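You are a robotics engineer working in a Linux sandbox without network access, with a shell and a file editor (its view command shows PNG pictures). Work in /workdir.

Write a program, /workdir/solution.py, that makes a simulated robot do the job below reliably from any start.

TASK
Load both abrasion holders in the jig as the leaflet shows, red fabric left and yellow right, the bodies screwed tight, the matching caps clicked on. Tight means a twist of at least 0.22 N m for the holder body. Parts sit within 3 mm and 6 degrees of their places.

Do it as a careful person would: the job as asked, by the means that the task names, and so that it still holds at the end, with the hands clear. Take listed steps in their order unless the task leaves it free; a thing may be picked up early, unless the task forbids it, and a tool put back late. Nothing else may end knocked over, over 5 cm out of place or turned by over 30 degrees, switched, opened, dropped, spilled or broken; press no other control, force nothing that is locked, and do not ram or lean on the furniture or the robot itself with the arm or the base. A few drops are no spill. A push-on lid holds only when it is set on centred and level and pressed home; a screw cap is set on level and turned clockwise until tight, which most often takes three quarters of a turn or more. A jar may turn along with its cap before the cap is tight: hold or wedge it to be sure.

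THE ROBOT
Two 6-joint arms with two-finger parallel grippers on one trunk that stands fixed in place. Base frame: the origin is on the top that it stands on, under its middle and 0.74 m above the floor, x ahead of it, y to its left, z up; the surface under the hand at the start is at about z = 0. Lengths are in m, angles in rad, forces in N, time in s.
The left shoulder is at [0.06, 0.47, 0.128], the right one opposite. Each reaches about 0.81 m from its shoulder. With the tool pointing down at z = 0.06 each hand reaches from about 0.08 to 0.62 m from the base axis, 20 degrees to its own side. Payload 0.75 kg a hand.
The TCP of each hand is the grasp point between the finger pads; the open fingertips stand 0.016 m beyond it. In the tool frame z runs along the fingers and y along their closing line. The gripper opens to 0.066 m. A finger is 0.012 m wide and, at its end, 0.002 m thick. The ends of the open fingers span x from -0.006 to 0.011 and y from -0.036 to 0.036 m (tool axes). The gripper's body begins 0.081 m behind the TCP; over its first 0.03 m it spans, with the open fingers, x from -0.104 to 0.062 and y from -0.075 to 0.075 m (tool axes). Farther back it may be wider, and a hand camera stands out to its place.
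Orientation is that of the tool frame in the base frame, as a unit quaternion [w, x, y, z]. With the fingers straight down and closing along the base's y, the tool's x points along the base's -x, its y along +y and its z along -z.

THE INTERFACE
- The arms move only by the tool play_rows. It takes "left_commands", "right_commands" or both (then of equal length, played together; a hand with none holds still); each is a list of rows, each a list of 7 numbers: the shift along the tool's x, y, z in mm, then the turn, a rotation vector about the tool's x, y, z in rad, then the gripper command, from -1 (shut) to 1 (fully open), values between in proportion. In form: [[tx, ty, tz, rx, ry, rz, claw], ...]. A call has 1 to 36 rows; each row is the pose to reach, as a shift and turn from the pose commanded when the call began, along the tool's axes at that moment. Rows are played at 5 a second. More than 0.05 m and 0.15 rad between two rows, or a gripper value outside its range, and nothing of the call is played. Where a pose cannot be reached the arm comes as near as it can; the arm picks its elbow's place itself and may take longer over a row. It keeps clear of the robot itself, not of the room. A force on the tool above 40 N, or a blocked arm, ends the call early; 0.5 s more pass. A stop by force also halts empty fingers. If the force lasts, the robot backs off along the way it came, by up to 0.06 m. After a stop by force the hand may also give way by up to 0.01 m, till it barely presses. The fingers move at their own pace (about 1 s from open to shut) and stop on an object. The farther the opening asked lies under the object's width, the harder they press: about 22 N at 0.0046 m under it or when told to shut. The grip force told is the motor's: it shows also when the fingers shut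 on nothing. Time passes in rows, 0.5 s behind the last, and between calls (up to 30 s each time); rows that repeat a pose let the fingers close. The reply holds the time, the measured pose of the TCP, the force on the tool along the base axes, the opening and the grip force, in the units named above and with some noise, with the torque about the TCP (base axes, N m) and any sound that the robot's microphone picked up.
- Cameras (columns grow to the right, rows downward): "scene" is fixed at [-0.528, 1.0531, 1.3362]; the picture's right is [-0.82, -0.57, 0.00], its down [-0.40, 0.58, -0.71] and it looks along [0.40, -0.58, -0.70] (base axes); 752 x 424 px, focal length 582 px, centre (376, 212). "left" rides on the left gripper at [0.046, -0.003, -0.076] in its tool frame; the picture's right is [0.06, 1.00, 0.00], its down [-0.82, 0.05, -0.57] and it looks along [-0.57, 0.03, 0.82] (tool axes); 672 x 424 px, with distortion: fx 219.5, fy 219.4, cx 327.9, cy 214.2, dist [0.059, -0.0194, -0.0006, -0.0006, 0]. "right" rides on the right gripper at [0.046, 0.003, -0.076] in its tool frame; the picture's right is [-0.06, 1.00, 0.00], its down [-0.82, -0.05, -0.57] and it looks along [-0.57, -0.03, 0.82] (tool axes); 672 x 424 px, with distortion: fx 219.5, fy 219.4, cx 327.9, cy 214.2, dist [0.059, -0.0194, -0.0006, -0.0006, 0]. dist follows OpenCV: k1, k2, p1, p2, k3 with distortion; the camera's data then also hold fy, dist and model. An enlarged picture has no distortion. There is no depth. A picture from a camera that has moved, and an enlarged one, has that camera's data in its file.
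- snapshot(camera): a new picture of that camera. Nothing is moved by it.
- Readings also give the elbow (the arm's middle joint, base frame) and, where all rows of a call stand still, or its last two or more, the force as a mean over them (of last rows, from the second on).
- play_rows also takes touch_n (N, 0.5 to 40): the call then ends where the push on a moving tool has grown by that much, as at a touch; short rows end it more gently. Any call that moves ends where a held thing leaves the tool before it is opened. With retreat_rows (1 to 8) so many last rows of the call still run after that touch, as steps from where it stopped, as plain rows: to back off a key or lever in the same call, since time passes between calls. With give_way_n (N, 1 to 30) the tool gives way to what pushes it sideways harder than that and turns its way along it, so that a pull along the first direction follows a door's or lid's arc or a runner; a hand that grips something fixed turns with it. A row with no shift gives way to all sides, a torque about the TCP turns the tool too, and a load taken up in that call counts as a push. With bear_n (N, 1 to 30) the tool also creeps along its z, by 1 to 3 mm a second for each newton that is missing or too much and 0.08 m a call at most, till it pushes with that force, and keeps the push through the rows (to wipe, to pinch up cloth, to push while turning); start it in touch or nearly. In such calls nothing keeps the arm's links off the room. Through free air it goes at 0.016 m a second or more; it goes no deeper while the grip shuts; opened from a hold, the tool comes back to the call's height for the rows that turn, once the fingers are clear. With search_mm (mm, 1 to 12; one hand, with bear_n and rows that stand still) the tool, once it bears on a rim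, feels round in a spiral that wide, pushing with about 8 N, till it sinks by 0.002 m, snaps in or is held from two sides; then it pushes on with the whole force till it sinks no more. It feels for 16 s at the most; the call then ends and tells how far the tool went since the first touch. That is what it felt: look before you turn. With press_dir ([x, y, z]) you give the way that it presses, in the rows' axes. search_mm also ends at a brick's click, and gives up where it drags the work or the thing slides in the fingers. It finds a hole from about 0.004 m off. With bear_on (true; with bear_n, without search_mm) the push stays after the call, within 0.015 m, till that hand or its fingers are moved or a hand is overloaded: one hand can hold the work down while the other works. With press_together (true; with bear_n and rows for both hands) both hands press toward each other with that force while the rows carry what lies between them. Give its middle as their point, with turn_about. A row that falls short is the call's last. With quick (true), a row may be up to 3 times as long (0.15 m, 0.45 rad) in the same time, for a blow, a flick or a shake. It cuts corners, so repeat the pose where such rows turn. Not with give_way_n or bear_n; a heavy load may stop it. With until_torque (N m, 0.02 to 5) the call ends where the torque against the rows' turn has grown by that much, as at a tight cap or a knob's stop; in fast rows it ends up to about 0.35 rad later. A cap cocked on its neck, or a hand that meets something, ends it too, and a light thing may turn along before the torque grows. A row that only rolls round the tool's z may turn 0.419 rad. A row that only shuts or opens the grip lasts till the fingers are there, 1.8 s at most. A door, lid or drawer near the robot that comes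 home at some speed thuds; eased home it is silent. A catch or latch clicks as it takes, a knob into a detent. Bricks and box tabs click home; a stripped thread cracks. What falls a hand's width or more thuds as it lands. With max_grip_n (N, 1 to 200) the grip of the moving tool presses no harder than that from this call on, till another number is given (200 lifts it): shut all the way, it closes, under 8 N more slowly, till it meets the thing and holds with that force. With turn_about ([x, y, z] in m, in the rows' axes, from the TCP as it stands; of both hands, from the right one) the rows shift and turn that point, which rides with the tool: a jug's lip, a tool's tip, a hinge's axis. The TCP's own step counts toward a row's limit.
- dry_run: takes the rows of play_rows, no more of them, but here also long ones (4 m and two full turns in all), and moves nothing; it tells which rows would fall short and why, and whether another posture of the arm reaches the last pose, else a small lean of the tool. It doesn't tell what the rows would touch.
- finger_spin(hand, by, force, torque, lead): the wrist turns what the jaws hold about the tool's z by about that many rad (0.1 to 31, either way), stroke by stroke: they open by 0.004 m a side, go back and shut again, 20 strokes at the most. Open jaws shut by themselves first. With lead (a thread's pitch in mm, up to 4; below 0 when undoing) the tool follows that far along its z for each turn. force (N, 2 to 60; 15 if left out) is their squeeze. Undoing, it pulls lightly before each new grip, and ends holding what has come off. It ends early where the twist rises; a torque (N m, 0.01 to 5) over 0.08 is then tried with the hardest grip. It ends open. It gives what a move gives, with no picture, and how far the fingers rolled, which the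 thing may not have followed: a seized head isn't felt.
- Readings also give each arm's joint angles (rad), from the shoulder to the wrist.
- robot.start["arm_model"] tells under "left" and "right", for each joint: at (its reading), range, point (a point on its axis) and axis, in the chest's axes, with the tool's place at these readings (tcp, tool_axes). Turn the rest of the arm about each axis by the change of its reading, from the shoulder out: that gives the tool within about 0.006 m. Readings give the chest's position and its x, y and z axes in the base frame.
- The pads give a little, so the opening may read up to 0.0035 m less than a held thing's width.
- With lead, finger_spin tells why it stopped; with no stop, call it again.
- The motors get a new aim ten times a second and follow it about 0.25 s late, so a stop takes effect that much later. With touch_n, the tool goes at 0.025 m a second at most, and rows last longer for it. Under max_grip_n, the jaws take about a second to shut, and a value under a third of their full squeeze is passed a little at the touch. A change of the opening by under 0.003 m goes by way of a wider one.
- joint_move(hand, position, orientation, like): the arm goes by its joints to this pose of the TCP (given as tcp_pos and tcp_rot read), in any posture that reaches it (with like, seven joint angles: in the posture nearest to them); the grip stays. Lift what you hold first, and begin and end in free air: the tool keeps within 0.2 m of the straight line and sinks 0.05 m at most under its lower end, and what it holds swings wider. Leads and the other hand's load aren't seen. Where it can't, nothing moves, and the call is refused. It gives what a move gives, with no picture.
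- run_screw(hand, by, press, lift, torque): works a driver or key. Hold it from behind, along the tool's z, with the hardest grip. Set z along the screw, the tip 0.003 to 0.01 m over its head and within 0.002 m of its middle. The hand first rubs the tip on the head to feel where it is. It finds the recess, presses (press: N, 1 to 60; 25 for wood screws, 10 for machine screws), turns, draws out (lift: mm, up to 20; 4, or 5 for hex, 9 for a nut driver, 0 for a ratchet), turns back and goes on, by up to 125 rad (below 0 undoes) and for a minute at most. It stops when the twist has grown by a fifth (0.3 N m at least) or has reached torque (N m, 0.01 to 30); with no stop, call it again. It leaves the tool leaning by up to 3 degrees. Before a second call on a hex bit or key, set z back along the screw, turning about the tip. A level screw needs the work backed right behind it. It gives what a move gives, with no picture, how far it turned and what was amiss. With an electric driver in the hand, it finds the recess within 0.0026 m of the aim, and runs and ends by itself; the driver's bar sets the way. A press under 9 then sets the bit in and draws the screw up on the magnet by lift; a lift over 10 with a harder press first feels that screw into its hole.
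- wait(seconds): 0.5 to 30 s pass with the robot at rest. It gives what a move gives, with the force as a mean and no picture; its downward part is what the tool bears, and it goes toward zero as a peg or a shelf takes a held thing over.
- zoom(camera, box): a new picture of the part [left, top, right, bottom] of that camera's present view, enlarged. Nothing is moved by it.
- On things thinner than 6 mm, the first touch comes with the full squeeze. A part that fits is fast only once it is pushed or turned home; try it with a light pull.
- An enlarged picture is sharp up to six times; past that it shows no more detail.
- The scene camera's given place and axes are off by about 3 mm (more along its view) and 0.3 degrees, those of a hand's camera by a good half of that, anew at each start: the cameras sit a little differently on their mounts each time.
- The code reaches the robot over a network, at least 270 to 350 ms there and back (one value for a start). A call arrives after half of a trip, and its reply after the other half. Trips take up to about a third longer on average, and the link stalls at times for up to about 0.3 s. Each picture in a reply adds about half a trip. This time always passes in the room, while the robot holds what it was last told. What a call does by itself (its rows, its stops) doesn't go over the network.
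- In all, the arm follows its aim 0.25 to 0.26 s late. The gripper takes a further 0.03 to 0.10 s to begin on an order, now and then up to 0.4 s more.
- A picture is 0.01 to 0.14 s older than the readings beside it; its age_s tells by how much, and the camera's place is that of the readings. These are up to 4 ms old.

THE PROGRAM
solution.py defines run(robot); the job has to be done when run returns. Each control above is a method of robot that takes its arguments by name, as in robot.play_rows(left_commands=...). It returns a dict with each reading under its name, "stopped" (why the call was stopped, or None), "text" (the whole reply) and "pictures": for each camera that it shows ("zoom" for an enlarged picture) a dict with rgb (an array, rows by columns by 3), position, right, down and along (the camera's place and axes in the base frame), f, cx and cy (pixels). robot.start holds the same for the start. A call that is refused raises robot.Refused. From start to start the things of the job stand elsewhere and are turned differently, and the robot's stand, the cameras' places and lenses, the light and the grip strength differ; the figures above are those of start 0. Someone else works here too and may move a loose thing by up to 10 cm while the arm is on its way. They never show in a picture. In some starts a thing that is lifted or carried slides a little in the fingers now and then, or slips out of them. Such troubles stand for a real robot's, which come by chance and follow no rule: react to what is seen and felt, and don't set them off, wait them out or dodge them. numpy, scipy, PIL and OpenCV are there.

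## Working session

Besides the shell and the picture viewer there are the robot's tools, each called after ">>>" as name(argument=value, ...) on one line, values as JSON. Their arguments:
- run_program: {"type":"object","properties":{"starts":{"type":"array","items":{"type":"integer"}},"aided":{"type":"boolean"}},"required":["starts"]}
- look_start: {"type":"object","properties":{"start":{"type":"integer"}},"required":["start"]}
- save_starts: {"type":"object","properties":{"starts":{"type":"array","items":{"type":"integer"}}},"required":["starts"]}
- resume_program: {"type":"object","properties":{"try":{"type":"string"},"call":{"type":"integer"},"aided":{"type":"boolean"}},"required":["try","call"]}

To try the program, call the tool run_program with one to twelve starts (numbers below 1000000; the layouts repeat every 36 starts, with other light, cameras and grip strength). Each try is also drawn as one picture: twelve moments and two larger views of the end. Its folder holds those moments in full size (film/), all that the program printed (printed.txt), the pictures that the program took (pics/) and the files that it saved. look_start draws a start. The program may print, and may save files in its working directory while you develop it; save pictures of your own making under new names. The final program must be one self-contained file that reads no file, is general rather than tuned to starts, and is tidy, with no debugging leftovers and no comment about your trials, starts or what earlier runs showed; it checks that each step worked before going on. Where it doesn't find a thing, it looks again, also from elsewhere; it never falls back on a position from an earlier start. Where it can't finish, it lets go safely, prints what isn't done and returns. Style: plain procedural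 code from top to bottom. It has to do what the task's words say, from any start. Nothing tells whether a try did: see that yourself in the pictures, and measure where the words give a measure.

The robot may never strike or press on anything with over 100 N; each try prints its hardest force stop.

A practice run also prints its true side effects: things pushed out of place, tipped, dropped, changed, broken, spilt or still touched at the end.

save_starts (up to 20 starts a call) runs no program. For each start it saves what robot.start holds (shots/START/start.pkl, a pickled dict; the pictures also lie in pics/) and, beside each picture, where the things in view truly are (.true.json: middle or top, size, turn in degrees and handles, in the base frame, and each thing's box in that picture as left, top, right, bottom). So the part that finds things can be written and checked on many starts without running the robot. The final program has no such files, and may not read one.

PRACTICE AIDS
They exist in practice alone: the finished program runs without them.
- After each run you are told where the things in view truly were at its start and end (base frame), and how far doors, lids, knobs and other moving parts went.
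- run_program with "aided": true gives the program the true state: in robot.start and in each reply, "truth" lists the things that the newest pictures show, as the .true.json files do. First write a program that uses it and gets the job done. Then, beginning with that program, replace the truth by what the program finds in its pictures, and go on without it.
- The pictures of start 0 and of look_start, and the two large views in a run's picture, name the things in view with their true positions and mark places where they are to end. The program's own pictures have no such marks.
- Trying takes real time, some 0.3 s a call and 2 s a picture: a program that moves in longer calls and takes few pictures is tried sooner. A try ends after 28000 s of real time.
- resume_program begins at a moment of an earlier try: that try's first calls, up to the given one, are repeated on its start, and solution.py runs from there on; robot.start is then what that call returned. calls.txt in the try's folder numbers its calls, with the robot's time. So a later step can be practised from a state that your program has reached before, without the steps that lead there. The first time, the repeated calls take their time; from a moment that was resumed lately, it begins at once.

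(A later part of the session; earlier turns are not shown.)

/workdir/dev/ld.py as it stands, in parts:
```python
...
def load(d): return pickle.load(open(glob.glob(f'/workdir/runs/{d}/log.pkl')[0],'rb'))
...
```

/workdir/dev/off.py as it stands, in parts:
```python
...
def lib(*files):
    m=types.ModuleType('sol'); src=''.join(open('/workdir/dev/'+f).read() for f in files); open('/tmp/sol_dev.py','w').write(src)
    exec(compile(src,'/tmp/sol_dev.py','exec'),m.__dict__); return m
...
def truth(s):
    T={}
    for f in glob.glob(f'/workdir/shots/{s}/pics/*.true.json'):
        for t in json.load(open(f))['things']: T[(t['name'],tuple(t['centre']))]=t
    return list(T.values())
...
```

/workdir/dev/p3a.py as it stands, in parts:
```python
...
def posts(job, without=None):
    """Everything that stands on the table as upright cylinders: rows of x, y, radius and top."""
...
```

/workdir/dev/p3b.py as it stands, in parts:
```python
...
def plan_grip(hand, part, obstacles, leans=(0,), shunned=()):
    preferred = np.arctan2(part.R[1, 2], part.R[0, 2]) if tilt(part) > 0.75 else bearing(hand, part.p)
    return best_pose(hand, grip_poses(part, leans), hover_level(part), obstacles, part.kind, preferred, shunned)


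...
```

>>> run_program(starts=[2,3,4,5,6,7,8,9,10,11,12,17], aided=true)

```text
start 2: the program ran to its end; ended at 1231 s after 548 calls; force stops 0; side effects: none; picture: runs/019_start2/film.png
truly, at the start (base frame, m): ring nut middle [0.35, 0.218, 0.007], turned 81.0 degrees; red fabric disc middle [0.361, -0.187, 0.02], turned 87.0 degrees; foam disc middle [0.362, 0.075, 0.021], turned 90.0 degrees; steel insert middle [0.147, 0.013, 0.009], turned -174.0 degrees; spindle middle [0.362, -0.064, 0.051], turned 90.0 degrees; loading weight middle [0.301, 0.33, 0.012], turned -17.0 degrees; ring nut middle [0.244, -0.564, 0.007], turned -153.0 degrees; yellow fabric disc middle [0.363, 0.015, 0.02], turned 89.0 degrees; foam disc middle [0.362, -0.255, 0.021], turned 90.0 degrees; steel insert middle [0.272, -0.43, 0.009], turned 101.0 degrees; spindle middle [0.362, -0.116, 0.051], turned 90.0 degrees; loading weight middle [0.493, -0.366, 0.012], turned -118.0 degrees; holder body middle [0.206, 0.187, 0.021], turned 140.0 degrees; red marker cap middle [0.226, -0.232, 0.008], turned -154.0 degrees; holder body middle [0.367, -0.535, 0.021], turned -164.0 degrees; yellow marker cap middle [0.106, 0.128, 0.008], turned 86.0 degrees
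truly, at the end (base frame, m): ring nut middle [0.262, -0.04, 0.015], turned 28.0 degrees; spindle middle [0.262, -0.04, 0.084], turned -12.0 degrees; loading weight middle [0.263, -0.04, 0.104], turned 164.0 degrees; ring nut middle [0.262, -0.14, 0.015], turned -32.0 degrees; spindle middle [0.262, -0.14, 0.084], turned 86.0 degrees; loading weight middle [0.263, -0.139, 0.104], turned -57.0 degrees; holder body middle [0.262, -0.04, 0.037], turned 134.0 degrees; red marker cap middle [0.263, -0.04, 0.128], turned -104.0 degrees; holder body middle [0.262, -0.14, 0.037], turned -120.0 degrees; yellow marker cap middle [0.263, -0.14, 0.128], turned 46.0 degrees
t 1230.4 cpu 63 wall 1432 [8, 8] []

start 3: the program ran to its end; ended at 1369 s after 585 calls; force stops 0; side effects: none; picture: runs/019_start3/film.png
truly, at the start (base frame, m): ring nut middle [0.189, 0.137, 0.007], turned -108.0 degrees; red fabric disc middle [0.364, -0.112, 0.014], turned 91.0 degrees; foam disc middle [0.362, 0.125, 0.021], turned 90.0 degrees; steel insert middle [0.306, 0.3, 0.009], turned 20.0 degrees; spindle middle [0.362, -0.014, 0.051], turned 90.0 degrees; loading weight middle [0.148, -0.063, 0.012], turned -12.0 degrees; ring nut middle [0.05, -0.114, 0.007], turned 60.0 degrees; yellow fabric disc middle [0.362, 0.055, 0.02], turned 90.0 degrees; foam disc middle [0.363, -0.206, 0.021], turned 90.0 degrees; steel insert middle [0.299, -0.266, 0.009], turned -154.0 degrees; spindle middle [0.362, -0.066, 0.051], turned 90.0 degrees; loading weight middle [0.414, -0.325, 0.012], turned 107.0 degrees; holder body middle [0.11, 0.239, 0.021], turned -146.0 degrees; red marker cap middle [0.141, -0.322, 0.008], turned -161.0 degrees; holder body middle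 [0.29, -0.468, 0.021], turned 160.0 degrees; yellow marker cap middle [0.272, 0.242, 0.008], turned 141.0 degrees
truly, at the end (base frame, m): ring nut middle [0.262, 0.01, 0.015], turned -152.0 degrees; spindle middle [0.262, 0.01, 0.084], turned -19.0 degrees; loading weight middle [0.263, 0.01, 0.104], turned -142.0 degrees; ring nut middle [0.262, -0.09, 0.015], turned 148.0 degrees; spindle middle [0.262, -0.09, 0.084], turned 88.0 degrees; loading weight middle [0.263, -0.09, 0.104], turned 137.0 degrees; holder body middle [0.262, 0.01, 0.037], turned -131.0 degrees; red marker cap middle [0.262, 0.01, 0.128], turned 89.0 degrees; holder body middle [0.262, -0.09, 0.037], turned -166.0 degrees; yellow marker cap middle [0.262, -0.09, 0.128], turned 62.0 degrees; sieve cover middle [0.202, 0.745, 0.014], turned -90.0 degrees
t 1369.0 cpu 109 wall 1527 [8, 8] ['the left hand does not hold the nut']

start 4: the program ran to its end; ended at 1013 s after 448 calls; force stops 7, the hardest at 56 N; side effects: none; picture: runs/019_start4/film.png
truly, at the start (base frame, m): ring nut middle [0.112, 0.093, 0.007], turned -80.0 degrees; red fabric disc middle [0.364, -0.141, 0.02], turned 89.0 degrees; foam disc middle [0.366, 0.121, 0.021], turned 90.0 degrees; steel insert middle [0.248, 0.16, 0.009], turned -87.0 degrees; spindle middle [0.362, -0.014, 0.051], turned 90.0 degrees; loading weight middle [0.251, 0.279, 0.012], turned -78.0 degrees; ring nut middle [0.284, -0.217, 0.007], turned -110.0 degrees; yellow fabric disc middle [0.362, 0.055, 0.02], turned 90.0 degrees; foam disc middle [0.362, -0.205, 0.021], turned 90.0 degrees; steel insert middle [0.196, -0.426, 0.009], turned 167.0 degrees; spindle middle [0.362, -0.066, 0.051],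 turned 90.0 degrees; loading weight middle [0.428, -0.311, 0.012], turned -8.0 degrees; holder body middle [0.158, 0.274, 0.021], turned 64.0 degrees; red marker cap middle [0.137, -0.143, 0.008], turned -99.0 degrees; holder body middle [0.372, -0.506, 0.021], turned -1.0 degrees; yellow marker cap middle [0.126, -0.017, 0.008], turned 174.0 degrees
truly, at the end (base frame, m): ring nut middle [0.262, 0.01, 0.015], turned -30.0 degrees; foam disc middle [0.149, -0.08, 0.002], turned 69.0 degrees; steel insert middle [0.248, 0.16, 0.009], turned -87.0 degrees; spindle middle [0.362, -0.014, 0.051], turned 90.0 degrees; loading weight middle [0.251, 0.279, 0.012], turned -78.0 degrees; ring nut middle [0.262, -0.089, 0.015], turned -30.0 degrees; yellow fabric disc middle [0.263, -0.089, 0.011], turned 41.0 degrees; foam disc middle [0.262, 0.01, 0.014], turned -11.0 degrees; steel insert middle [0.263, -0.089, 0.022], turned -161.0 degrees; spindle middle [0.362, -0.066, 0.051], turned 90.0 degrees; loading weight middle [0.428, -0.311, 0.012], turned -8.0 degrees; holder body middle [0.158, 0.274, 0.021], turned 64.0 degrees; red marker cap middle [0.137, -0.143, 0.008], turned -99.0 degrees; holder body middle [0.372, -0.506, 0.021], turned -1.0 degrees; yellow marker cap middle [0.126, -0.017, 0.008], turned 174.0 degrees; sieve cover middle [0.202, 0.745, 0.014], turned -90.0 degrees
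Stopped: the right arm was stopped (stopped in row 3 (right hand): the force on the tool passed its limit at 54 N (the readings are from after the stop); the commanded pose is now the measured one)
Not done in the red holder: insert, body, spindle, weight, red cap
Not done in the yellow holder: foam, insert, body, spindle, weight, yellow cap
t 1012.6 cpu 90 wall 1088 [3, 2] ['the foam does not sit in the fingers as it should', 'the right hand was stopped', 'the right hand was stopped', 'the right arm was stopped (stopped in row 3 (right hand): the fo', 'the right arm was stopped (stopped in row 3 (right hand): the fo', 'the right arm was stopped (stopped in row 2 (right hand): the fo']

start 5: the program ran to its end; ended at 1354 s after 551 calls; force stops 0; side effects: none; picture: runs/019_start5/film.png
truly, at the start (base frame, m): ring nut middle [0.134, 0.111, 0.007], turned 44.0 degrees; red fabric disc middle [0.362, -0.135, 0.02], turned 90.0 degrees; foam disc middle [0.362, 0.125, 0.021], turned 90.0 degrees; steel insert middle [0.425, 0.041, 0.009], turned 145.0 degrees; spindle middle [0.362, -0.014, 0.051], turned 90.0 degrees; loading weight middle [0.236, 0.329, 0.012], turned 32.0 degrees; ring nut middle [0.23, -0.304, 0.007], turned 103.0 degrees; yellow fabric disc middle [0.362, 0.055, 0.02], turned 90.0 degrees; foam disc middle [0.362, -0.205, 0.021], turned 90.0 degrees; steel insert middle [0.305, -0.158, 0.009], turned 90.0 degrees; spindle middle [0.362, -0.066, 0.051], turned 90.0 degrees; loading weight middle [0.217, -0.402, 0.012], turned -175.0 degrees; holder body middle [0.345, 0.291, 0.021], turned -142.0 degrees; red marker cap middle [0.239, -0.183, 0.008], turned -80.0 degrees; holder body middle [0.429, -0.335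, 0.021], turned 162.0 degrees; yellow marker cap middle [0.152, -0.097, 0.008], turned 104.0 degrees
truly, at the end (base frame, m): ring nut middle [0.262, 0.01, 0.015], turned 89.0 degrees; spindle middle [0.262, 0.01, 0.084], turned -18.0 degrees; loading weight middle [0.262, 0.01, 0.104], turned 23.0 degrees; ring nut middle [0.262, -0.09, 0.015], turned 148.0 degrees; spindle middle [0.262, -0.09, 0.084], turned 88.0 degrees; loading weight middle [0.263, -0.09, 0.104], turned -145.0 degrees; holder body middle [0.262, 0.01, 0.037], turned -177.0 degrees; red marker cap middle [0.262, 0.01, 0.128], turned -30.0 degrees; holder body middle [0.262, -0.09, 0.037], turned 175.0 degrees; yellow marker cap middle [0.262, -0.09, 0.128], turned -6.0 degrees; sieve cover middle [0.202, 0.745, 0.014], turned -90.0 degrees
t 1354.0 cpu 170 wall 1638 [8, 8] ['the left arm was stopped (stopped in row 9 (left hand): the held', 'the left hand does not hold the nut']

start 6: the program ran to its end; ended at 1266 s after 536 calls; force stops 0; side effects: none; picture: runs/019_start6/film.png
truly, at the start (base frame, m): ring nut middle [0.262, 0.443, 0.007], turned -147.0 degrees; red fabric disc middle [0.362, -0.017, 0.016], turned 89.0 degrees; foam disc middle [0.362, 0.225, 0.021], turned 90.0 degrees; steel insert middle [0.097, 0.279, 0.009], turned 32.0 degrees; spindle middle [0.362, 0.086, 0.051], turned 90.0 degrees; loading weight middle [0.206, 0.314, 0.012], turned 176.0 degrees; ring nut middle [0.118, 0.036, 0.007], turned -147.0 degrees; yellow fabric disc middle [0.362, 0.155, 0.02], turned 90.0 degrees; foam disc middle [0.359, -0.081, 0.015], turned 84.0 degrees; steel insert middle [0.252, -0.165, 0.009], turned 56.0 degrees; spindle middle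 [0.362, 0.034, 0.051], turned 90.0 degrees; loading weight middle [0.395, -0.192, 0.012], turned 114.0 degrees; holder body middle [0.297, 0.302, 0.021], turned -18.0 degrees; red marker cap middle [0.224, -0.081, 0.008], turned 89.0 degrees; holder body middle [0.271, -0.347, 0.021], turned 166.0 degrees; yellow marker cap middle [0.125, 0.224, 0.008], turned -169.0 degrees
truly, at the end (base frame, m): ring nut middle [0.262, 0.11, 0.015], turned 148.0 degrees; loading weight middle [0.263, 0.11, 0.104], turned 176.0 degrees; ring nut middle [0.262, 0.01, 0.015], turned -92.0 degrees; spindle middle [0.262, 0.01, 0.084], turned -160.0 degrees; loading weight middle [0.262, 0.011, 0.104], turned 74.0 degrees; holder body middle [0.262, 0.11, 0.037], turned -46.0 degrees; red marker cap middle [0.262, 0.11, 0.128], turned 139.0 degrees; holder body middle [0.262, 0.01, 0.037], turned 170.0 degrees; yellow marker cap middle [0.262, 0.01, 0.128], turned -49.0 degrees
t 1265.7 cpu 72 wall 1543 [8, 8] []

start 7: the program ran to its end; ended at 1301 s after 559 calls; force stops 0; side effects: none; picture: runs/019_start7/film.png
truly, at the start (base frame, m): ring nut middle [0.405, 0.296, 0.007], turned 163.0 degrees; red fabric disc middle [0.313, -0.064, 0.015], turned 94.0 degrees; foam disc middle [0.308, 0.173, 0.021], turned 92.0 degrees; steel insert middle [0.183, 0.25, 0.009], turned 5.0 degrees; spindle middle [0.312, 0.036, 0.051], turned 90.0 degrees; loading weight middle [0.218, 0.186, 0.012], turned -94.0 degrees; ring nut middle [0.104, 0.003, 0.007], turned -125.0 degrees; yellow fabric disc middle [0.312, 0.097, 0.02], turned 90.0 degrees; foam disc middle [0.314, -0.137, 0.017], turned 98.0 degrees; steel insert middle [0.2, -0.228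, 0.009], turned -52.0 degrees; spindle middle [0.312, -0.016, 0.051], turned 90.0 degrees; loading weight middle [0.079, -0.296, 0.012], turned -104.0 degrees; holder body middle [0.047, 0.295, 0.021], turned 22.0 degrees; red marker cap middle [0.353, -0.395, 0.008], turned -44.0 degrees; holder body middle [0.348, -0.286, 0.021], turned -115.0 degrees; yellow marker cap middle [0.26, 0.296, 0.008], turned -141.0 degrees
truly, at the end (base frame, m): ring nut middle [0.212, 0.06, 0.015], turned -32.0 degrees; loading weight middle [0.212, 0.06, 0.104], turned -104.0 degrees; ring nut middle [0.212, -0.04, 0.015], turned -32.0 degrees; spindle middle [0.212, -0.04, 0.084], turned 80.0 degrees; loading weight middle [0.213, -0.04, 0.104], turned -137.0 degrees; holder body middle [0.212, 0.06, 0.037], turned 45.0 degrees; red marker cap middle [0.212, 0.06, 0.128], turned 26.0 degrees; holder body middle [0.212, -0.04, 0.037], turned -43.0 degrees; yellow marker cap middle [0.213, -0.04, 0.128], turned -54.0 degrees; sieve cover middle [0.152, 0.795, 0.014], turned -90.0 degrees
t 1301.2 cpu 110 wall 1525 [8, 8] ['the insert is not where it was']

start 8: the program ran to its end; ended at 1342 s after 595 calls; force stops 0; side effects: none; picture: runs/019_start8/film.png
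truly, at the start (base frame, m): ring nut middle [0.071, 0.177, 0.007], turned 140.0 degrees; red fabric disc middle [0.36, -0.138, 0.02], turned 87.0 degrees; foam disc middle [0.366, 0.133, 0.021], turned 90.0 degrees; steel insert middle [0.273, 0.199, 0.009], turned 32.0 degrees; spindle middle [0.362, -0.014, 0.051], turned 90.0 degrees; loading weight middle [0.147, 0.011, 0.012], turned -163.0 degrees; ring nut middle [0.132, -0.21, 0.007], turned 138.0 degrees; yellow fabric disc middle [0.361, 0.065, 0.02], turned 93.0 degrees; foam disc middle [0.362, -0.205, 0.021], turned 90.0 degrees; steel insert middle [0.04, -0.255, 0.009], turned -39.0 degrees; spindle middle [0.362, -0.066, 0.051], turned 90.0 degrees; loading weight middle [0.225, -0.376, 0.012], turned 1.0 degrees; holder body middle [0.049, 0.319, 0.021], turned 111.0 degrees; red marker cap middle [0.234, -0.319, 0.008], turned 149.0 degrees; holder body middle [0.346, -0.319, 0.021], turned 15.0 degrees; yellow marker cap middle [0.448, 0.153, 0.008], turned -57.0 degrees
truly, at the end (base frame, m): ring nut middle [0.262, 0.01, 0.015], turned -152.0 degrees; spindle middle [0.262, 0.01, 0.084], turned -16.0 degrees; loading weight middle [0.263, 0.009, 0.104], turned -132.0 degrees; ring nut middle [0.262, -0.09, 0.015], turned 88.0 degrees; spindle middle [0.262, -0.09, 0.084], turned 89.0 degrees; loading weight middle [0.262, -0.09, 0.104], turned 21.0 degrees; holder body middle [0.262, 0.01, 0.037], turned 145.0 degrees; red marker cap middle [0.262, 0.01, 0.128], turned 59.0 degrees; holder body middle [0.262, -0.09, 0.037], turned 18.0 degrees; yellow marker cap middle [0.262, -0.09, 0.128], turned -17.0 degrees; sieve cover middle [0.202, 0.745, 0.014], turned -90.0 degrees
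t 1341.7 cpu 60 wall 1508 [8, 8] []

start 9: the program ran to its end; ended at 1266 s after 552 calls; force stops 0; side effects: none; picture: runs/019_start9/film.png
truly, at the start (base frame, m): ring nut middle [0.285, 0.204, 0.007], turned 140.0 degrees; red fabric disc middle [0.362, -0.035, 0.02], turned 90.0 degrees; foam disc middle [0.358, 0.215, 0.021], turned 91.0 degrees; steel insert middle [0.414, 0.389, 0.009], turned 36.0 degrees; spindle middle [0.362, 0.086, 0.051], turned 90.0 degrees; loading weight middle [0.376, 0.465, 0.012], turned -160.0 degrees; ring nut middle [0.275, -0.339, 0.007], turned 89.0 degrees; yellow fabric disc middle [0.361, 0.159, 0.02], turned 91.0 degrees; foam disc middle [0.362, -0.105, 0.021], turned 90.0 degrees; steel insert middle [0.365, -0.202, 0.009], turned 138.0 degrees; spindle middle [0.362, 0.034, 0.051], turned 90.0 degrees; loading weight middle [0.112, 0.055, 0.012], turned -80.0 degrees; holder body middle [0.293, 0.292, 0.021], turned 102.0 degrees; red marker cap middle [0.336, -0.306, 0.008], turned -51.0 degrees; holder body middle [0.243, -0.237, 0.021], turned -121.0 degrees; yellow marker cap middle [0.42, 0.253, 0.008], turned -143.0 degrees
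truly, at the end (base frame, m): ring nut middle [0.262, 0.11, 0.015], turned -152.0 degrees; loading weight middle [0.263, 0.11, 0.104], turned 150.0 degrees; ring nut middle [0.262, 0.01, 0.015], turned 148.0 degrees; spindle middle [0.262, 0.01, 0.084], turned -161.0 degrees; loading weight middle [0.263, 0.01, 0.104], turned -70.0 degrees; holder body middle [0.262, 0.11, 0.037], turned 94.0 degrees; red marker cap middle [0.262, 0.11, 0.128], turned 116.0 degrees; holder body middle [0.262, 0.01, 0.037], turned -135.0 degrees; yellow marker cap middle [0.262, 0.01, 0.128], turned 77.0 degrees; leaflet middle [0.576, 0.108, 0.133], turned -84.0 degrees
t 1265.7 cpu 75 wall 1471 [8, 8] ['the foam does not sit in the fingers as it should']

start 10: the program ran to its end; ended at 1260 s after 567 calls; force stops 0; side effects: none; picture: runs/019_start10/film.png
truly, at the start (base frame, m): ring nut middle [0.257, 0.521, 0.007], turned -129.0 degrees; red fabric disc middle [0.36, -0.028, 0.02], turned 93.0 degrees; foam disc middle [0.362, 0.225, 0.021], turned 90.0 degrees; steel insert middle [0.358, 0.35, 0.009], turned -54.0 degrees; spindle middle [0.362, 0.086, 0.051], turned 90.0 degrees; loading weight middle [0.289, 0.221, 0.012], turned -78.0 degrees; ring nut middle [0.189, -0.357, 0.007], turned -122.0 degrees; yellow fabric disc middle [0.359, 0.158, 0.02], turned 92.0 degrees; foam disc middle [0.362, -0.105, 0.021], turned 90.0 degrees; steel insert middle [0.151, -0.136, 0.009], turned -102.0 degrees; spindle middle [0.362, 0.034, 0.051], turned 90.0 degrees; loading weight middle [0.312, -0.325, 0.012], turned -111.0 degrees; holder body middle [0.086, 0.168, 0.021], turned -102.0 degrees; red marker cap middle [0.319, -0.162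, 0.008], turned 135.0 degrees; holder body middle [0.234, -0.18, 0.021], turned -78.0 degrees; yellow marker cap middle [0.164, 0.325, 0.008], turned -16.0 degrees
truly, at the end (base frame, m): ring nut middle [0.262, 0.11, 0.015], turned 148.0 degrees; loading weight middle [0.263, 0.11, 0.104], turned -138.0 degrees; ring nut middle [0.262, 0.01, 0.015], turned -92.0 degrees; spindle middle [0.262, 0.01, 0.084], turned -160.0 degrees; loading weight middle [0.262, 0.01, 0.104], turned -90.0 degrees; holder body middle [0.262, 0.11, 0.037], turned -78.0 degrees; red marker cap middle [0.262, 0.11, 0.128], turned -145.0 degrees; holder body middle [0.262, 0.01, 0.037], turned -105.0 degrees; yellow marker cap middle [0.262, 0.01, 0.128], turned 93.0 degrees
t 1260.1 cpu 67 wall 1550 [8, 8] []

start 11: the program ran to its end; ended at 1647 s after 663 calls; force stops 0; side effects: none; picture: runs/019_start11/film.png
truly, at the start (base frame, m): ring nut middle [0.175, -0.123, 0.007], turned -82.0 degrees; red fabric disc middle [0.36, -0.138, 0.02], turned 89.0 degrees; foam disc middle [0.362, 0.126, 0.021], turned 89.0 degrees; steel insert middle [0.255, 0.181, 0.009], turned -92.0 degrees; spindle middle [0.362, -0.014, 0.051], turned 90.0 degrees; loading weight middle [0.128, 0.035, 0.012], turned -46.0 degrees; ring nut middle [0.192, -0.471, 0.007], turned 144.0 degrees; yellow fabric disc middle [0.363, 0.041, 0.018], turned 85.0 degrees; foam disc middle [0.36, -0.194, 0.021], turned 94.0 degrees; steel insert middle [0.177, -0.31, 0.009], turned -155.0 degrees; spindle middle [0.362, -0.066, 0.051], turned 90.0 degrees; loading weight middle [0.413, -0.462, 0.012], turned -136.0 degrees; holder body middle [0.184, 0.142, 0.021], turned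 -100.0 degrees; red marker cap middle [0.486, -0.298, 0.008], turned -25.0 degrees; holder body middle [0.138, -0.227, 0.021], turned -100.0 degrees; yellow marker cap middle [0.491, 0.221, 0.008], turned -27.0 degrees
truly, at the end (base frame, m): ring nut middle [0.262, 0.01, 0.015], turned -152.0 degrees; spindle middle [0.362, -0.014, 0.051], turned 90.0 degrees; loading weight middle [0.128, 0.035, 0.012], turned -46.0 degrees; ring nut middle [0.262, -0.09, 0.015], turned -92.0 degrees; spindle middle [0.362, -0.066, 0.051], turned 90.0 degrees; loading weight middle [0.413, -0.462, 0.012], turned -136.0 degrees; holder body middle [0.262, 0.01, 0.037], turned -96.0 degrees; red marker cap middle [0.147, -0.054, 0.008], turned 136.0 degrees; holder body middle [0.262, -0.09, 0.037], turned -136.0 degrees; yellow marker cap middle [0.491, 0.221, 0.008], turned -27.0 degrees
Stopped: the yellow cap cannot be gripped as it lies
Not done in the red holder: spindle, weight, red cap
Not done in the yellow holder: spindle, weight, yellow cap
t 1646.5 cpu 224 wall 1701 [5, 5] ['the right arm does not come to rest where it is sent', 'the right arm does not come to rest where it is sent', 'the right arm fell short', 'the right arm finds no free way', 'the right arm was stopped (stopped in row 11 (right hand): the a', 'the right arm was stopped (stopped in row 8 (right hand): the ar']

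start 12: the program ran to its end; ended at 1200 s after 523 calls; force stops 0; side effects: none; picture: runs/019_start12/film.png
truly, at the start (base frame, m): ring nut middle [0.168, 0.129, 0.007], turned -173.0 degrees; red fabric disc middle [0.361, -0.122, 0.018], turned 84.0 degrees; foam disc middle [0.367, 0.131, 0.021], turned 89.0 degrees; steel insert middle [0.258, 0.117, 0.009], turned -75.0 degrees; spindle middle [0.362, -0.014, 0.051], turned 90.0 degrees; loading weight middle [0.198, 0.349, 0.012], turned -126.0 degrees; ring nut middle [0.096, -0.297, 0.007], turned 8.0 degrees; yellow fabric disc middle [0.362, 0.055, 0.02], turned 90.0 degrees; foam disc middle [0.361, -0.206, 0.021], turned 86.0 degrees; steel insert middle [0.229, -0.297, 0.009], turned -61.0 degrees; spindle middle [0.362, -0.066, 0.051], turned 90.0 degrees; loading weight middle [0.134, -0.083, 0.012], turned -106.0 degrees; holder body middle [0.445, 0.146, 0.021], turned -162.0 degrees; red marker cap middle [0.42, -0.192, 0.008], turned -2.0 degrees; holder body middle [0.137, -0.164, 0.021], turned 71.0 degrees; yellow marker cap middle [0.315, 0.019, 0.008], turned 85.0 degrees
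truly, at the end (base frame, m): ring nut middle [0.262, 0.01, 0.015], turned 148.0 degrees; spindle middle [0.262, 0.01, 0.084], turned -20.0 degrees; loading weight middle [0.262, 0.011, 0.104], turned -136.0 degrees; ring nut middle [0.262, -0.09, 0.015], turned -32.0 degrees; spindle middle [0.262, -0.09, 0.084], turned 89.0 degrees; loading weight middle [0.262, -0.09, 0.104], turned -146.0 degrees; holder body middle [0.262, 0.01, 0.037], turned 32.0 degrees; red marker cap middle [0.262, 0.01, 0.128], turned 128.0 degrees; holder body middle [0.262, -0.09, 0.037], turned 34.0 degrees; yellow marker cap middle [0.262, -0.09, 0.128], turned 34.0 degrees; sieve cover middle [0.202, 0.745, 0.014], turned -90.0 degrees; leaflet middle [0.55, -0.121, 0.133], turned -88.0 degrees
t 1200.3 cpu 76 wall 1482 [8, 8] []

start 17: the program ran to its end; ended at 1244 s after 545 calls; force stops 0; side effects: none; picture: runs/019_start17/film.png
truly, at the start (base frame, m): ring nut middle [0.272, 0.125, 0.007], turned 9.0 degrees; red fabric disc middle [0.365, -0.122, 0.018], turned 94.0 degrees; foam disc middle [0.362, 0.125, 0.021], turned 90.0 degrees; steel insert middle [0.475, 0.294, 0.009], turned -96.0 degrees; spindle middle [0.362, -0.014, 0.051], turned 90.0 degrees; loading weight middle [0.173, 0.176, 0.012], turned -155.0 degrees; ring nut middle [0.063, -0.214, 0.007], turned 49.0 degrees; yellow fabric disc middle [0.359, 0.062, 0.02], turned 88.0 degrees; foam disc middle [0.366, -0.207, 0.021], turned 88.0 degrees; steel insert middle [0.431, -0.065, 0.009], turned 7.0 degrees; spindle middle [0.362, -0.066, 0.051], turned 90.0 degrees; loading weight middle [0.395, -0.299, 0.012], turned 150.0 degrees; holder body middle [0.199, 0.427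, 0.021], turned -25.0 degrees; red marker cap middle [0.221, -0.283, 0.008], turned -33.0 degrees; holder body middle [0.201, -0.47, 0.021], turned 160.0 degrees; yellow marker cap middle [0.158, 0.08, 0.008], turned -168.0 degrees
truly, at the end (base frame, m): ring nut middle [0.262, 0.01, 0.015], turned -32.0 degrees; spindle middle [0.262, 0.01, 0.084], turned -19.0 degrees; loading weight middle [0.263, 0.01, 0.104], turned -135.0 degrees; ring nut middle [0.262, -0.09, 0.015], turned 28.0 degrees; spindle middle [0.262, -0.09, 0.084], turned 88.0 degrees; loading weight middle [0.263, -0.09, 0.104], turned 170.0 degrees; holder body middle [0.262, 0.01, 0.037], turned -71.0 degrees; red marker cap middle [0.263, 0.01, 0.128], turned -133.0 degrees; holder body middle [0.262, -0.09, 0.037], turned -168.0 degrees; yellow marker cap middle [0.263, -0.09, 0.128], turned 162.0 degrees; sieve cover middle [0.202, 0.745, 0.014], turned -90.0 degrees
t 1243.4 cpu 62 wall 1443 [8, 8] []
```

```bash
cd /workdir/runs; cat > /workdir/dev/n.sh <<'EOF'
#!/bin/bash
# n.sh RUN pattern before after
grep -v "settle\|jig fit\|trim\|disc \|   cal" /workdir/runs/$1/notes.txt | grep -m${5:-1} -B$3 -A$4 "$2" | cut -c1-${W:-210}
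EOF
chmod +x /workdir/dev/n.sh; /workdir/dev/n.sh 019_start4 '!! trouble' 14 30; echo; /workdir/dev/n.sh 019_start11 '!! trouble' 10 50
```

```text
   lined up 2 [-0.24 -0.24 -0.82]
   over the nut [ 0.26 -0.38  0.09]
   felt -0.09 
   truth [('yellow fabric disc', [-6.0, -56.0], [0.011, 0.013], 0)]
   colour 183 yellow fabric 1.0 {'red': 0.0, 'yellow': 1.0, 'pale': 0.0, 'black': 0.0}
== checkpoint 186 foam t 393.5
pick left foam [372. 126.  19.] yaw -1.05 -0.0 room 5.54 t 393.5
   seen 186 foam 0.98 [-0.49 -0.64 -0.12] [-0.  0.  1.]
   lower [ 1.84 -0.33  0.72]
   gripped foam 36.3 33.0 [2.33 0.19 0.09]
set in left foam 1 yaw -0.87 0.0 t 416.2
   held 194 foam 0.77 [-1.86  0.58  1.13] 0.0
   slid? 0.66 0.81 [-2.1   0.59  1.18] -0.22
   held 198 foam 0.81 [-2.1   0.59  1.18] -0.22
!! trouble the foam does not sit in the fingers as it should
set down left foam [155. -75.   0.] yaw -1.4 room 15.3 t 430.2
   held 202 foam 0.85 [-1.97  0.57  1.34] -0.0
   down [ 1.25 -0.94 -0.23]
survey 16 [('yellow cap', 131, -12, 4.0), ('red cap', 143, -139, 3.9), ('body', 378, -498, 2.6), ('insert', 254, 162, 2.2), ('weight', 257, 283, 1.9), ('body', 164, 278, 1.8), ('insert', 154, -78, 1.7), ('weigh
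pick right foam [ 368. -198.   19.] yaw 0.87 -0.0 room 5.71 t 485.3
   seen 225 foam 1.0 [-0.3  -1.75  0.3 ] [-0. -0.  1.]
   lower [-0.53 -0.91 -0.58]
   gripped foam 36.3 33.2 [-1.12 -1.41 -2.17]
set in right foam 1 yaw -0.87 0.0 t 510.1
   held 233 foam 0.76 [-0.36 -0.38  1.13] 0.0
   held 239 foam 0.71 [-0.32 -0.36  0.99] 0.01
   lined up 1 [ 0.18  0.91 -0.87]
   over the nut [0.56 0.29 1.28]
   felt -0.9 
   truth [('foam disc', [-6.0, 45.0], [0.013, 0.016], 0)]
   colour 248 foam 1.0 {'red': 0.0, 'yellow': 0.0, 'pale': 1.0, 'black': 0.43}
== checkpoint 251 foam t 545.8
pick right foam [ 205.14 -424.74   -0.15] yaw 0.35 -0.0 room 11.9 t 545.8
   seen 251 foam 0.86 [-1.84  4.8   0.68] [0. 0. 1.]
   lower [ 0.18 -0.84 -0.26]
   reply 256 564.7 ['stops so far: 1, the hardest at 40 N', 'stopped in row 1 (right hand): the force on the tool passed its limit at 40 N (the readings are from after the stop); the commanded pose is now the m
!! trouble the right hand was stopped
   reply 257 566.3 ['stops so far: 1, the hardest at 40 N']
   reply 258 567.8 ['stops so far: 1, the hardest at 40 N']
   reply 259 569.9 ['stops so far: 1, the hardest at 40 N']
   anchor 571.0 [11.74 -4.54 -0.14 -0.58  0.9  18.28] [ 4.47 11.48  7.14 -7.14 -2.89  6.76] ['stops so far: 1, the hardest at 40 N']
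   reply 260 574.1 ['stops so far: 1, the hardest at 40 N']
   reply 262 578.6 ['stops so far: 1, the hardest at 40 N']
   reply 264 583.2 ['stops so far: 1, the hardest at 40 N']
   spot [260, 262, 264] foam [ 203.45 -419.01    6.54] [-0.13 -0.1   0.99] score 0.81 0.94 0.57 0.73 1

set in right nut 1 yaw -0.66 -0.0 t 107.7
   held 52 nut 0.77 [-0.34  0.16  0.04] -0.0
   held 56 nut 0.75 [-0.23  0.16 -0.1 ] 0.01
   lined up 1 [-0.53  0.23 -0.97]
   pressed [ 0.36  0.23 -0.71] [-0.2  3.2 10.4] 
   truth [('ring nut', [-21.0, 33.0], [0.008, 0.022], 0)]
   inspect 60 nut 0.76 [-0.38  0.41  0.    0.    0.   39.68]
== checkpoint 63 nut t 126.5
pick right nut [ 213.09 -453.4    -1.24] yaw 0.0 -0.0 room 6.26 t 126.5
   seen 62 nut 0.77 [-1.52 -0.23  0.28] [-0.  0.  1.]
!! trouble the right arm does not come to rest where it is sent
   spot [74, 76] nut [ 211.63 -453.71    2.64] [ 0.03 -0.07 -1.  ] score 0.82 0.88 1.0 0.86 3
   spot [74, 76] nut [ 210.87 -454.44    2.31] [-0.09 -0.17 -0.98] score 0.81 0.88 1.0 0.85 5
   spot [74, 76] nut [ 211.47 -454.08    1.9 ] [ 0.03 -0.11 -0.99] score 0.81 0.89 0.94 0.86 4
   spot [80, 83, 86] nut [ 211.6  -453.72    5.44] [ 0.   -0.02  1.  ] score 0.48 0.61 0.97 0.95 0
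   spot [80, 83, 86] nut [ 210.89 -453.62    8.63] [-0.07 -0.12  0.99] score 0.45 0.48 0.89 0.89 1
   spot [80, 83, 86] nut [ 209.82 -452.42    8.4 ] [-0.08  0.14  0.99] score 0.43 0.51 0.94 0.88 2
found nut mat [ 211.59 -453.58    6.95] [0. 0. 1.] [([0.192, -0.471, 0.007], 0)]
pick right nut [ 211.59 -453.58    0.  ] yaw -0.0 -0.0 room 7.5 t 199.3
   seen 90 nut 0.77 [-0.03 -0.19 -1.05] [-0. -0.  1.]
!! trouble the right arm does not come to rest where it is sent
   spot [102, 104] nut [ 211.25 -453.85    1.64] [-0.1  -0.08 -0.99] score 0.76 0.88 0.78 0.79 2
   spot [102, 104] nut [ 211.57 -453.66    7.18] [ 0.03 -0.01  1.  ] score 0.67 0.76 0.7 0.8 0
   spot [102, 104] nut [ 211.52 -453.68    6.96] [ 0.05 -0.01  1.  ] score 0.66 0.75 0.71 0.79 3
   spot [108, 111, 114] nut [ 211.44 -453.62    6.93] [ 0.02 -0.01  1.  ] score 0.67 0.69 0.94 0.87 1
   spot [108, 111, 114] nut [ 210.98 -453.14    7.89] [-0.05  0.08  1.  ] score 0.54 0.57 0.9 0.87 0
   spot [108, 111, 114] nut [ 211.61 -452.96    8.78] [0.06 0.11 0.99] score 0.48 0.51 0.91 0.86 2
found nut mat [ 211.34 -453.56    6.95] [0. 0. 1.] [([0.192, -0.471, 0.007], 0)]
pick right nut [ 211.34 -453.56    0.  ] yaw -0.0 -0.35 room 13.3 t 292.1
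!! trouble the right arm fell short
   anchor 320.6 [ 6.87 -0.52 -0.79 -3.32  2.24  8.45] [ 4.2   6.88  7.96 -2.22 -6.65  2.42] []
survey 16 [('weight', 149, 53, 3.6), ('weight', 432, -444, 2.5), ('insert', 277, 196, 1.6), ('body', 204, 159, 1.6), ('nut', 213, -453, 1.4), ('body', 159, -210, 1.2), ('yellow cap', 513, 235, 1.0), ('red cap',
pick right nut [ 213.01 -453.23   -1.28] yaw -2.79 0.55 room 7.04 t 357.5
   tight route -8.0
!! trouble the right arm finds no free way
survey 16 [('weight', 149, 53, 3.6), ('weight', 432, -444, 2.5), ('insert', 277, 196, 1.6), ('body', 204, 159, 1.6), ('body', 159, -209, 1.5), ('nut', 213, -453, 1.4), ('yellow cap', 513, 235, 1.0), ('insert', 
pick right nut [ 213.41 -453.58   -1.26] yaw -0.52 -0.0 room -0.34 t 411.0
   reply 160 426.2 ['stops so far: 1', "stopped in row 11 (right hand): the arm was blocked (arm near the robot's body); the commanded pose is now the measured one"]
!! trouble the right arm was stopped (stopped in row 11 (right hand): the arm was blocked (arm near the robot's body); the commanded pose is now the measured one)
   reply 161 427.4 ['stops so far: 1']
   reply 162 429.7 ['stops so far: 1']
   reply 163 431.7 ['stops so far: 1']
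   anchor 432.7 [ -5.64 -11.67   0.37  -0.12   1.14  -3.64] [-0.34  8.77  3.48  2.21 -4.27 -4.48] ['stops so far: 1']
   reply 164 437.0 ['stops so far: 1']
   reply 166 440.5 ['stops so far: 1']
   reply 168 444.1 ['stops so far: 1']
   reply 170 447.7 ['stops so far: 1']
   reply 172 451.8 ['stops so far: 1']
   reply 173 456.2 ['stops so far: 1']
   reply 175 459.8 ['stops so far: 1']
   reply 177 463.4 ['stops so far: 1']
   reply 179 466.9 ['stops so far: 1']
survey 16 [('weight', 149, 53, 3.6), ('weight', 432, -444, 2.6), ('insert', 276, 196, 1.6), ('body', 204, 159, 1.6), ('nut', 213, -453, 1.4), ('insert', 198, -292, 1.0), ('yellow cap', 513, 235, 0.9), ('red cap
pick right nut [ 213.14 -453.44   -1.2 ] yaw 0.52 -0.0 room -1.56 t 466.9
   reply 181 478.3 ['stops so far: 1']
   reply 182 481.4 ['stops so far: 2', "stopped in row 8 (right hand): the arm was blocked (arm near the robot's body); the commanded pose is now the measured one"]
!! trouble the right arm was stopped (stopped in row 8 (right hand): the arm was blocked (arm near the robot's body); the commanded pose is now the measured one)
   reply 183 482.6 ['stops so far: 2']
   reply 184 484.4 ['stops so far: 2']
   reply 185 486.5 ['stops so far: 2']
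   anchor 487.5 [-0.09 -1.88 -0.48 -1.46 -0.07  0.12] [ 2.89  6.42  0.42  0.5  -0.19  1.12] ['stops so far: 2']
```

```bash
cd /workdir/runs; sed -i "s/grep -v \"settle/grep -v \"stops so far: [0-9]*\\\\(, the hardest at [0-9]* N\\\\)\\\\?'\\\\]\\\\|settle/" /workdir/dev/n.sh; cat /workdir/dev/n.sh | tail -1; grep -n "trouble\|checkpoint\|^pick\|set down\|^found" 019_start11/notes.txt | cut -c1-130 | tail -42; grep -A12 "seen 62 nut" 019_start11/notes.txt | cut -c1-200; grep -A9 "yaw -0.0 -0.35" 019_start11/notes.txt | cut -c1-200
```

```text
grep -v "stops so far: [0-9]*\(, the hardest at [0-9]* N\)\?'\]\|settle\|jig fit\|trim\|disc \|   cal" /workdir/runs/$1/notes.txt | grep -m${5:-1} -B$3 -A$4 "$2" | cut -c1-${W:-210}
87:!! trouble the right arm does not come to rest where it is sent
94:found nut mat [ 211.34 -453.56    6.95] [0. 0. 1.] [([0.192, -0.471, 0.007], 0)]
95:pick right nut [ 211.34 -453.56    0.  ] yaw -0.0 -0.35 room 13.3 t 292.1
97:!! trouble the right arm fell short
104:pick right nut [ 213.01 -453.23   -1.28] yaw -2.79 0.55 room 7.04 t 357.5
106:!! trouble the right arm finds no free way
112:pick right nut [ 213.41 -453.58   -1.26] yaw -0.52 -0.0 room -0.34 t 411.0
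114:!! trouble the right arm was stopped (stopped in row 11 (right hand): the arm was blocked (arm near the robot's body); the com
133:pick right nut [ 213.14 -453.44   -1.2 ] yaw 0.52 -0.0 room -1.56 t 466.9
136:!! trouble the right arm was stopped (stopped in row 8 (right hand): the arm was blocked (arm near the robot's body); the comm
155:pick right nut [ 212.89 -453.76   -1.31] yaw 0.0 -0.35 room 14.79 t 521.7
169:set down right nut [167.5 -37.5   0. ] yaw 1.4 room 17.48 t 550.2
202:found nut mat [167.48 -39.52   6.95] [0. 0. 1.] [([0.262, 0.01, 0.015], 0), ([0.147, -0.056, 0.007], 0)]
203:pick right nut [167.48 -39.52   0.  ] yaw 1.4 -0.0 room 18.23 t 605.7
240:== checkpoint 247 red fabric t 653.8
241:pick right red fabric [ 381. -122.   19.] yaw 1.57 -0.0 room 5.0 t 653.8
284:== checkpoint 270 yellow fabric t 700.9
285:pick left yellow fabric [383.    57.4   16.89] yaw -1.57 -0.0 room 4.99 t 700.9
303:set down left yellow fabric [167.5 -25.    0. ] yaw -1.4 room 17.24 t 727.1
317:pick right yellow fabric [167.31 -26.     0.  ] yaw 1.4 -0.0 room 17.54 t 744.4
362:== checkpoint 311 foam t 795.4
363:pick left foam [383. 142.  19.] yaw -1.57 -0.0 room 4.96 t 795.4
410:== checkpoint 336 foam t 845.7
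411:pick right foam [ 381. -176.   19.] yaw 1.75 -0.0 room 7.07 t 845.7
454:== checkpoint 359 insert t 892.0
455:pick left insert [276.96 196.8   -1.28] yaw -1.05 -0.0 room 23.32 t 892.0
495:== checkpoint 380 insert t 935.6
496:pick right insert [ 198.37 -292.84   -1.25] yaw 0.87 -0.0 room 26.58 t 935.6
534:== checkpoint 400 body t 977.4
535:pick left body [204.78 159.54   0.95] yaw -1.22 -0.0 room 32.88 t 977.4
648:== checkpoint 472 body t 1163.7
649:pick right body [ 159.36 -210.31   -0.73] yaw 1.22 -0.0 room 32.27 t 1163.7
740:!! trouble the yellow cap cannot be gripped as it lies
754:!! trouble the yellow cap cannot be gripped as it lies
767:!! trouble the yellow cap cannot be gripped as it lies
780:!! trouble the yellow cap cannot be gripped as it lies
793:!! trouble the yellow cap cannot be gripped as it lies
806:pick right red cap [ 506.69 -280.27    0.2 ] yaw -1.4 -0.35 room 13.68 t 1548.5
820:set down right red cap [167.5 -37.5   0. ] yaw 1.4 room 12.13 t 1573.5
834:!! trouble the yellow cap cannot be gripped as it lies
856:found red cap loose [167.73 -37.34   7.13] [ 0.   -0.02 -1.  ] [([0.147, -0.054, 0.008], 0)]
857:!! trouble the yellow cap cannot be gripped as it lies
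   seen 62 nut 0.77 [-1.52 -0.23  0.28] [-0.  0.  1.]
   settle 0 [2.75 1.35 6.08] [ -2.92 -17.48 -15.3   10.86  22.69  17.4 ] [ 1.58 -0.   -1.74  1.18  3.55  3.96]
   settle 1 [2.64 1.32 5.01] [  3.06  -6.7  -16.85   5.76  21.39  30.26] [ -1.05 -15.73 -15.51  10.95  23.97  19.62]
   settle 2 [2.64 2.4  4.19] [  8.32  -9.77 -11.82   8.11  13.41  30.13] [  1.7  -21.76 -30.68  16.14  43.23  46.85]
   settle 0 [3.42 3.03 8.31] [  4.16 -16.19 -25.63  15.59  39.52  45.43] [  9.18 -30.55 -41.32  23.44  55.29  73.97]
   settle 1 [5.52 2.42 8.07] [  6.1  -16.67 -24.34  10.35  26.7   50.45] [ 12.92 -45.13 -64.39  37.46  90.86 114.85]
   settle 2 [4.02 2.95 8.01] [  0.37 -14.08 -25.52  18.36  35.43  27.96] [ 18.41 -60.13 -86.3   46.78 114.89 160.26]
   settle 3 [4.92 2.16 7.9 ] [ -2.26 -11.33 -26.63  15.78  31.74  38.82] [  18.75  -72.8  -109.26   63.3   146.77  185.43]
!! trouble the right arm does not come to rest where it is sent
   spot [74, 76] nut [ 211.63 -453.71    2.64] [ 0.03 -0.07 -1.  ] score 0.82 0.88 1.0 0.86 3
   spot [74, 76] nut [ 210.87 -454.44    2.31] [-0.09 -0.17 -0.98] score 0.81 0.88 1.0 0.85 5
   spot [74, 76] nut [ 211.47 -454.08    1.9 ] [ 0.03 -0.11 -0.99] score 0.81 0.89 0.94 0.86 4
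   spot [80, 83, 86] nut [ 211.6  -453.72    5.44] [ 0.   -0.02  1.  ] score 0.48 0.61 0.97 0.95 0
pick right nut [ 211.34 -453.56    0.  ] yaw -0.0 -0.35 room 13.3 t 292.1
   settle 0 [-106.03  -71.43   63.09] [-1275.12  -529.84    40.57    28.95   295.92 -2303.77] [  60.11 -185.06 -284.37  165.01  370.78  491.49]
!! trouble the right arm fell short
   anchor 320.6 [ 6.87 -0.52 -0.79 -3.32  2.24  8.45] [ 4.2   6.88  7.96 -2.22 -6.65  2.42] []
   disc foam 0.58 [ 2.  0. 19.] [0. 0. 1.]
   disc yellow fabric 0.56 [  0.   -14.6   16.89] [-0.   -0.63  0.78]
   disc red fabric 0.86 [-2. -4. 19.] [0. 0. 1.]
   disc foam 0.82 [-2. 12. 19.] [0. 0. 1.]
survey 16 [('weight', 149, 53, 3.6), ('weight', 432, -444, 2.5), ('insert', 277, 196, 1.6), ('body', 204, 159, 1.6), ('nut', 213, -453, 1.4), ('body', 159, -210, 1.2), ('yellow cap', 513, 235, 1.0), (
pick right nut [ 213.01 -453.23   -1.28] yaw -2.79 0.55 room 7.04 t 357.5
```

View /workdir/runs/019_start11/film.png

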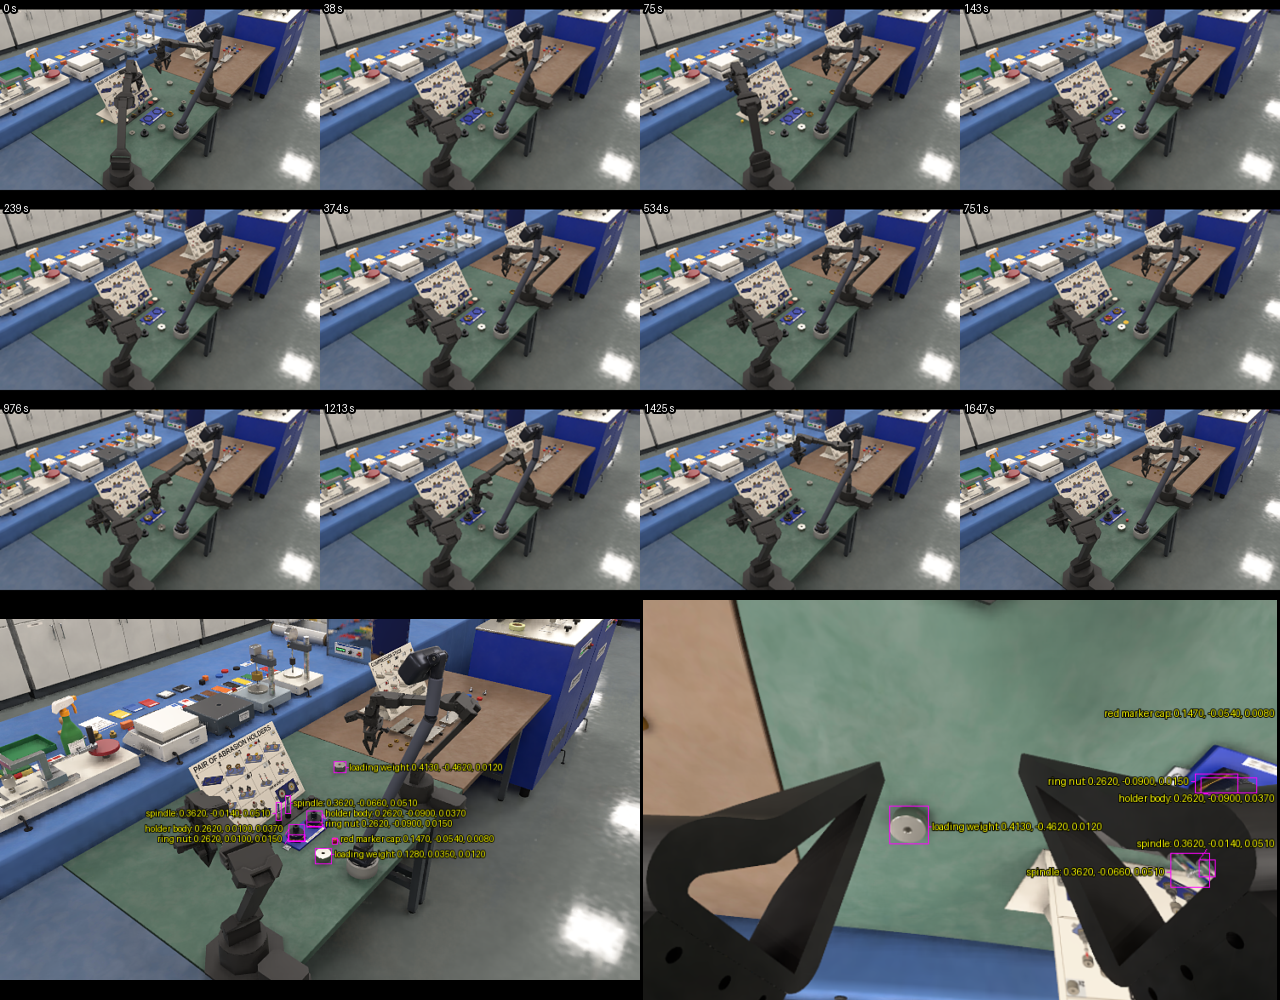

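```bash
cd /workdir/dev; ls ../runs/019_start11/ck* | tail -2; cat > t14.py <<'EOF'
from off import *
S=lib('p1.py','p2a.py','p2b.py','p2c.py','p2d.py','p3a.py','p3b.py')
job=pickle.load(open('/workdir/runs/019_start11/ck472.pkl','rb'))
print(job.jig,job.leaflet,[ (t['name'],t['centre'],t['yaw'],t.get('size')) for t in truth(11) if 'leaf' in t['name']])
for part in job.parts:
  if part.kind=='cap':
    print(part.name,part.p)
    for h in job.hands:
        for lean in (0,.3,.55,.8,-.35):
            p=S.plan_grip(h,part,S.posts(job,part),(lean,))
            if p: print(h.name,lean,round(p.yaw,2),round(p.room*1000,1))
EOF
python t14.py; python - <<'EOF'
from off import *
L=load('019_start11')['log']
print([(i,np.round(e['view']['p'],2).tolist()) for i,e in enumerate(L) if e['kind']=='pic' and e['h']=='left' and e['view']['p'][0]>.33][:6])
EOF
```

```text
../runs/019_start11/ck472.pkl
../runs/019_start11/ck63.pkl
[ 0.283 -0.023  0.   ] [ 0.43117038 -0.0073577   0.03      ] []
yellow cap [0.51330597 0.23560562 0.00004553]
left 0 -0.52 -11.0
left 0.3 -0.52 -11.0
left 0.55 -0.52 -11.0
left 0.8 -1.57 3.6
left -0.35 -0.52 -11.0
red cap [ 0.50674793 -0.28045274  0.00008535]
right 0 0.35 -11.0
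right 0.3 0.35 -11.0
right 0.55 1.57 4.3
right 0.8 1.05 14.3
right -0.35 -1.4 13.9
[(41, [0.39, 0.28, 0.34]), (136, [0.39, 0.28, 0.34]), (157, [0.39, 0.27, 0.34]), (179, [0.38, 0.28, 0.34]), (201, [0.38, 0.28, 0.35]), (274, [0.38, 0.1, 0.14])]
```

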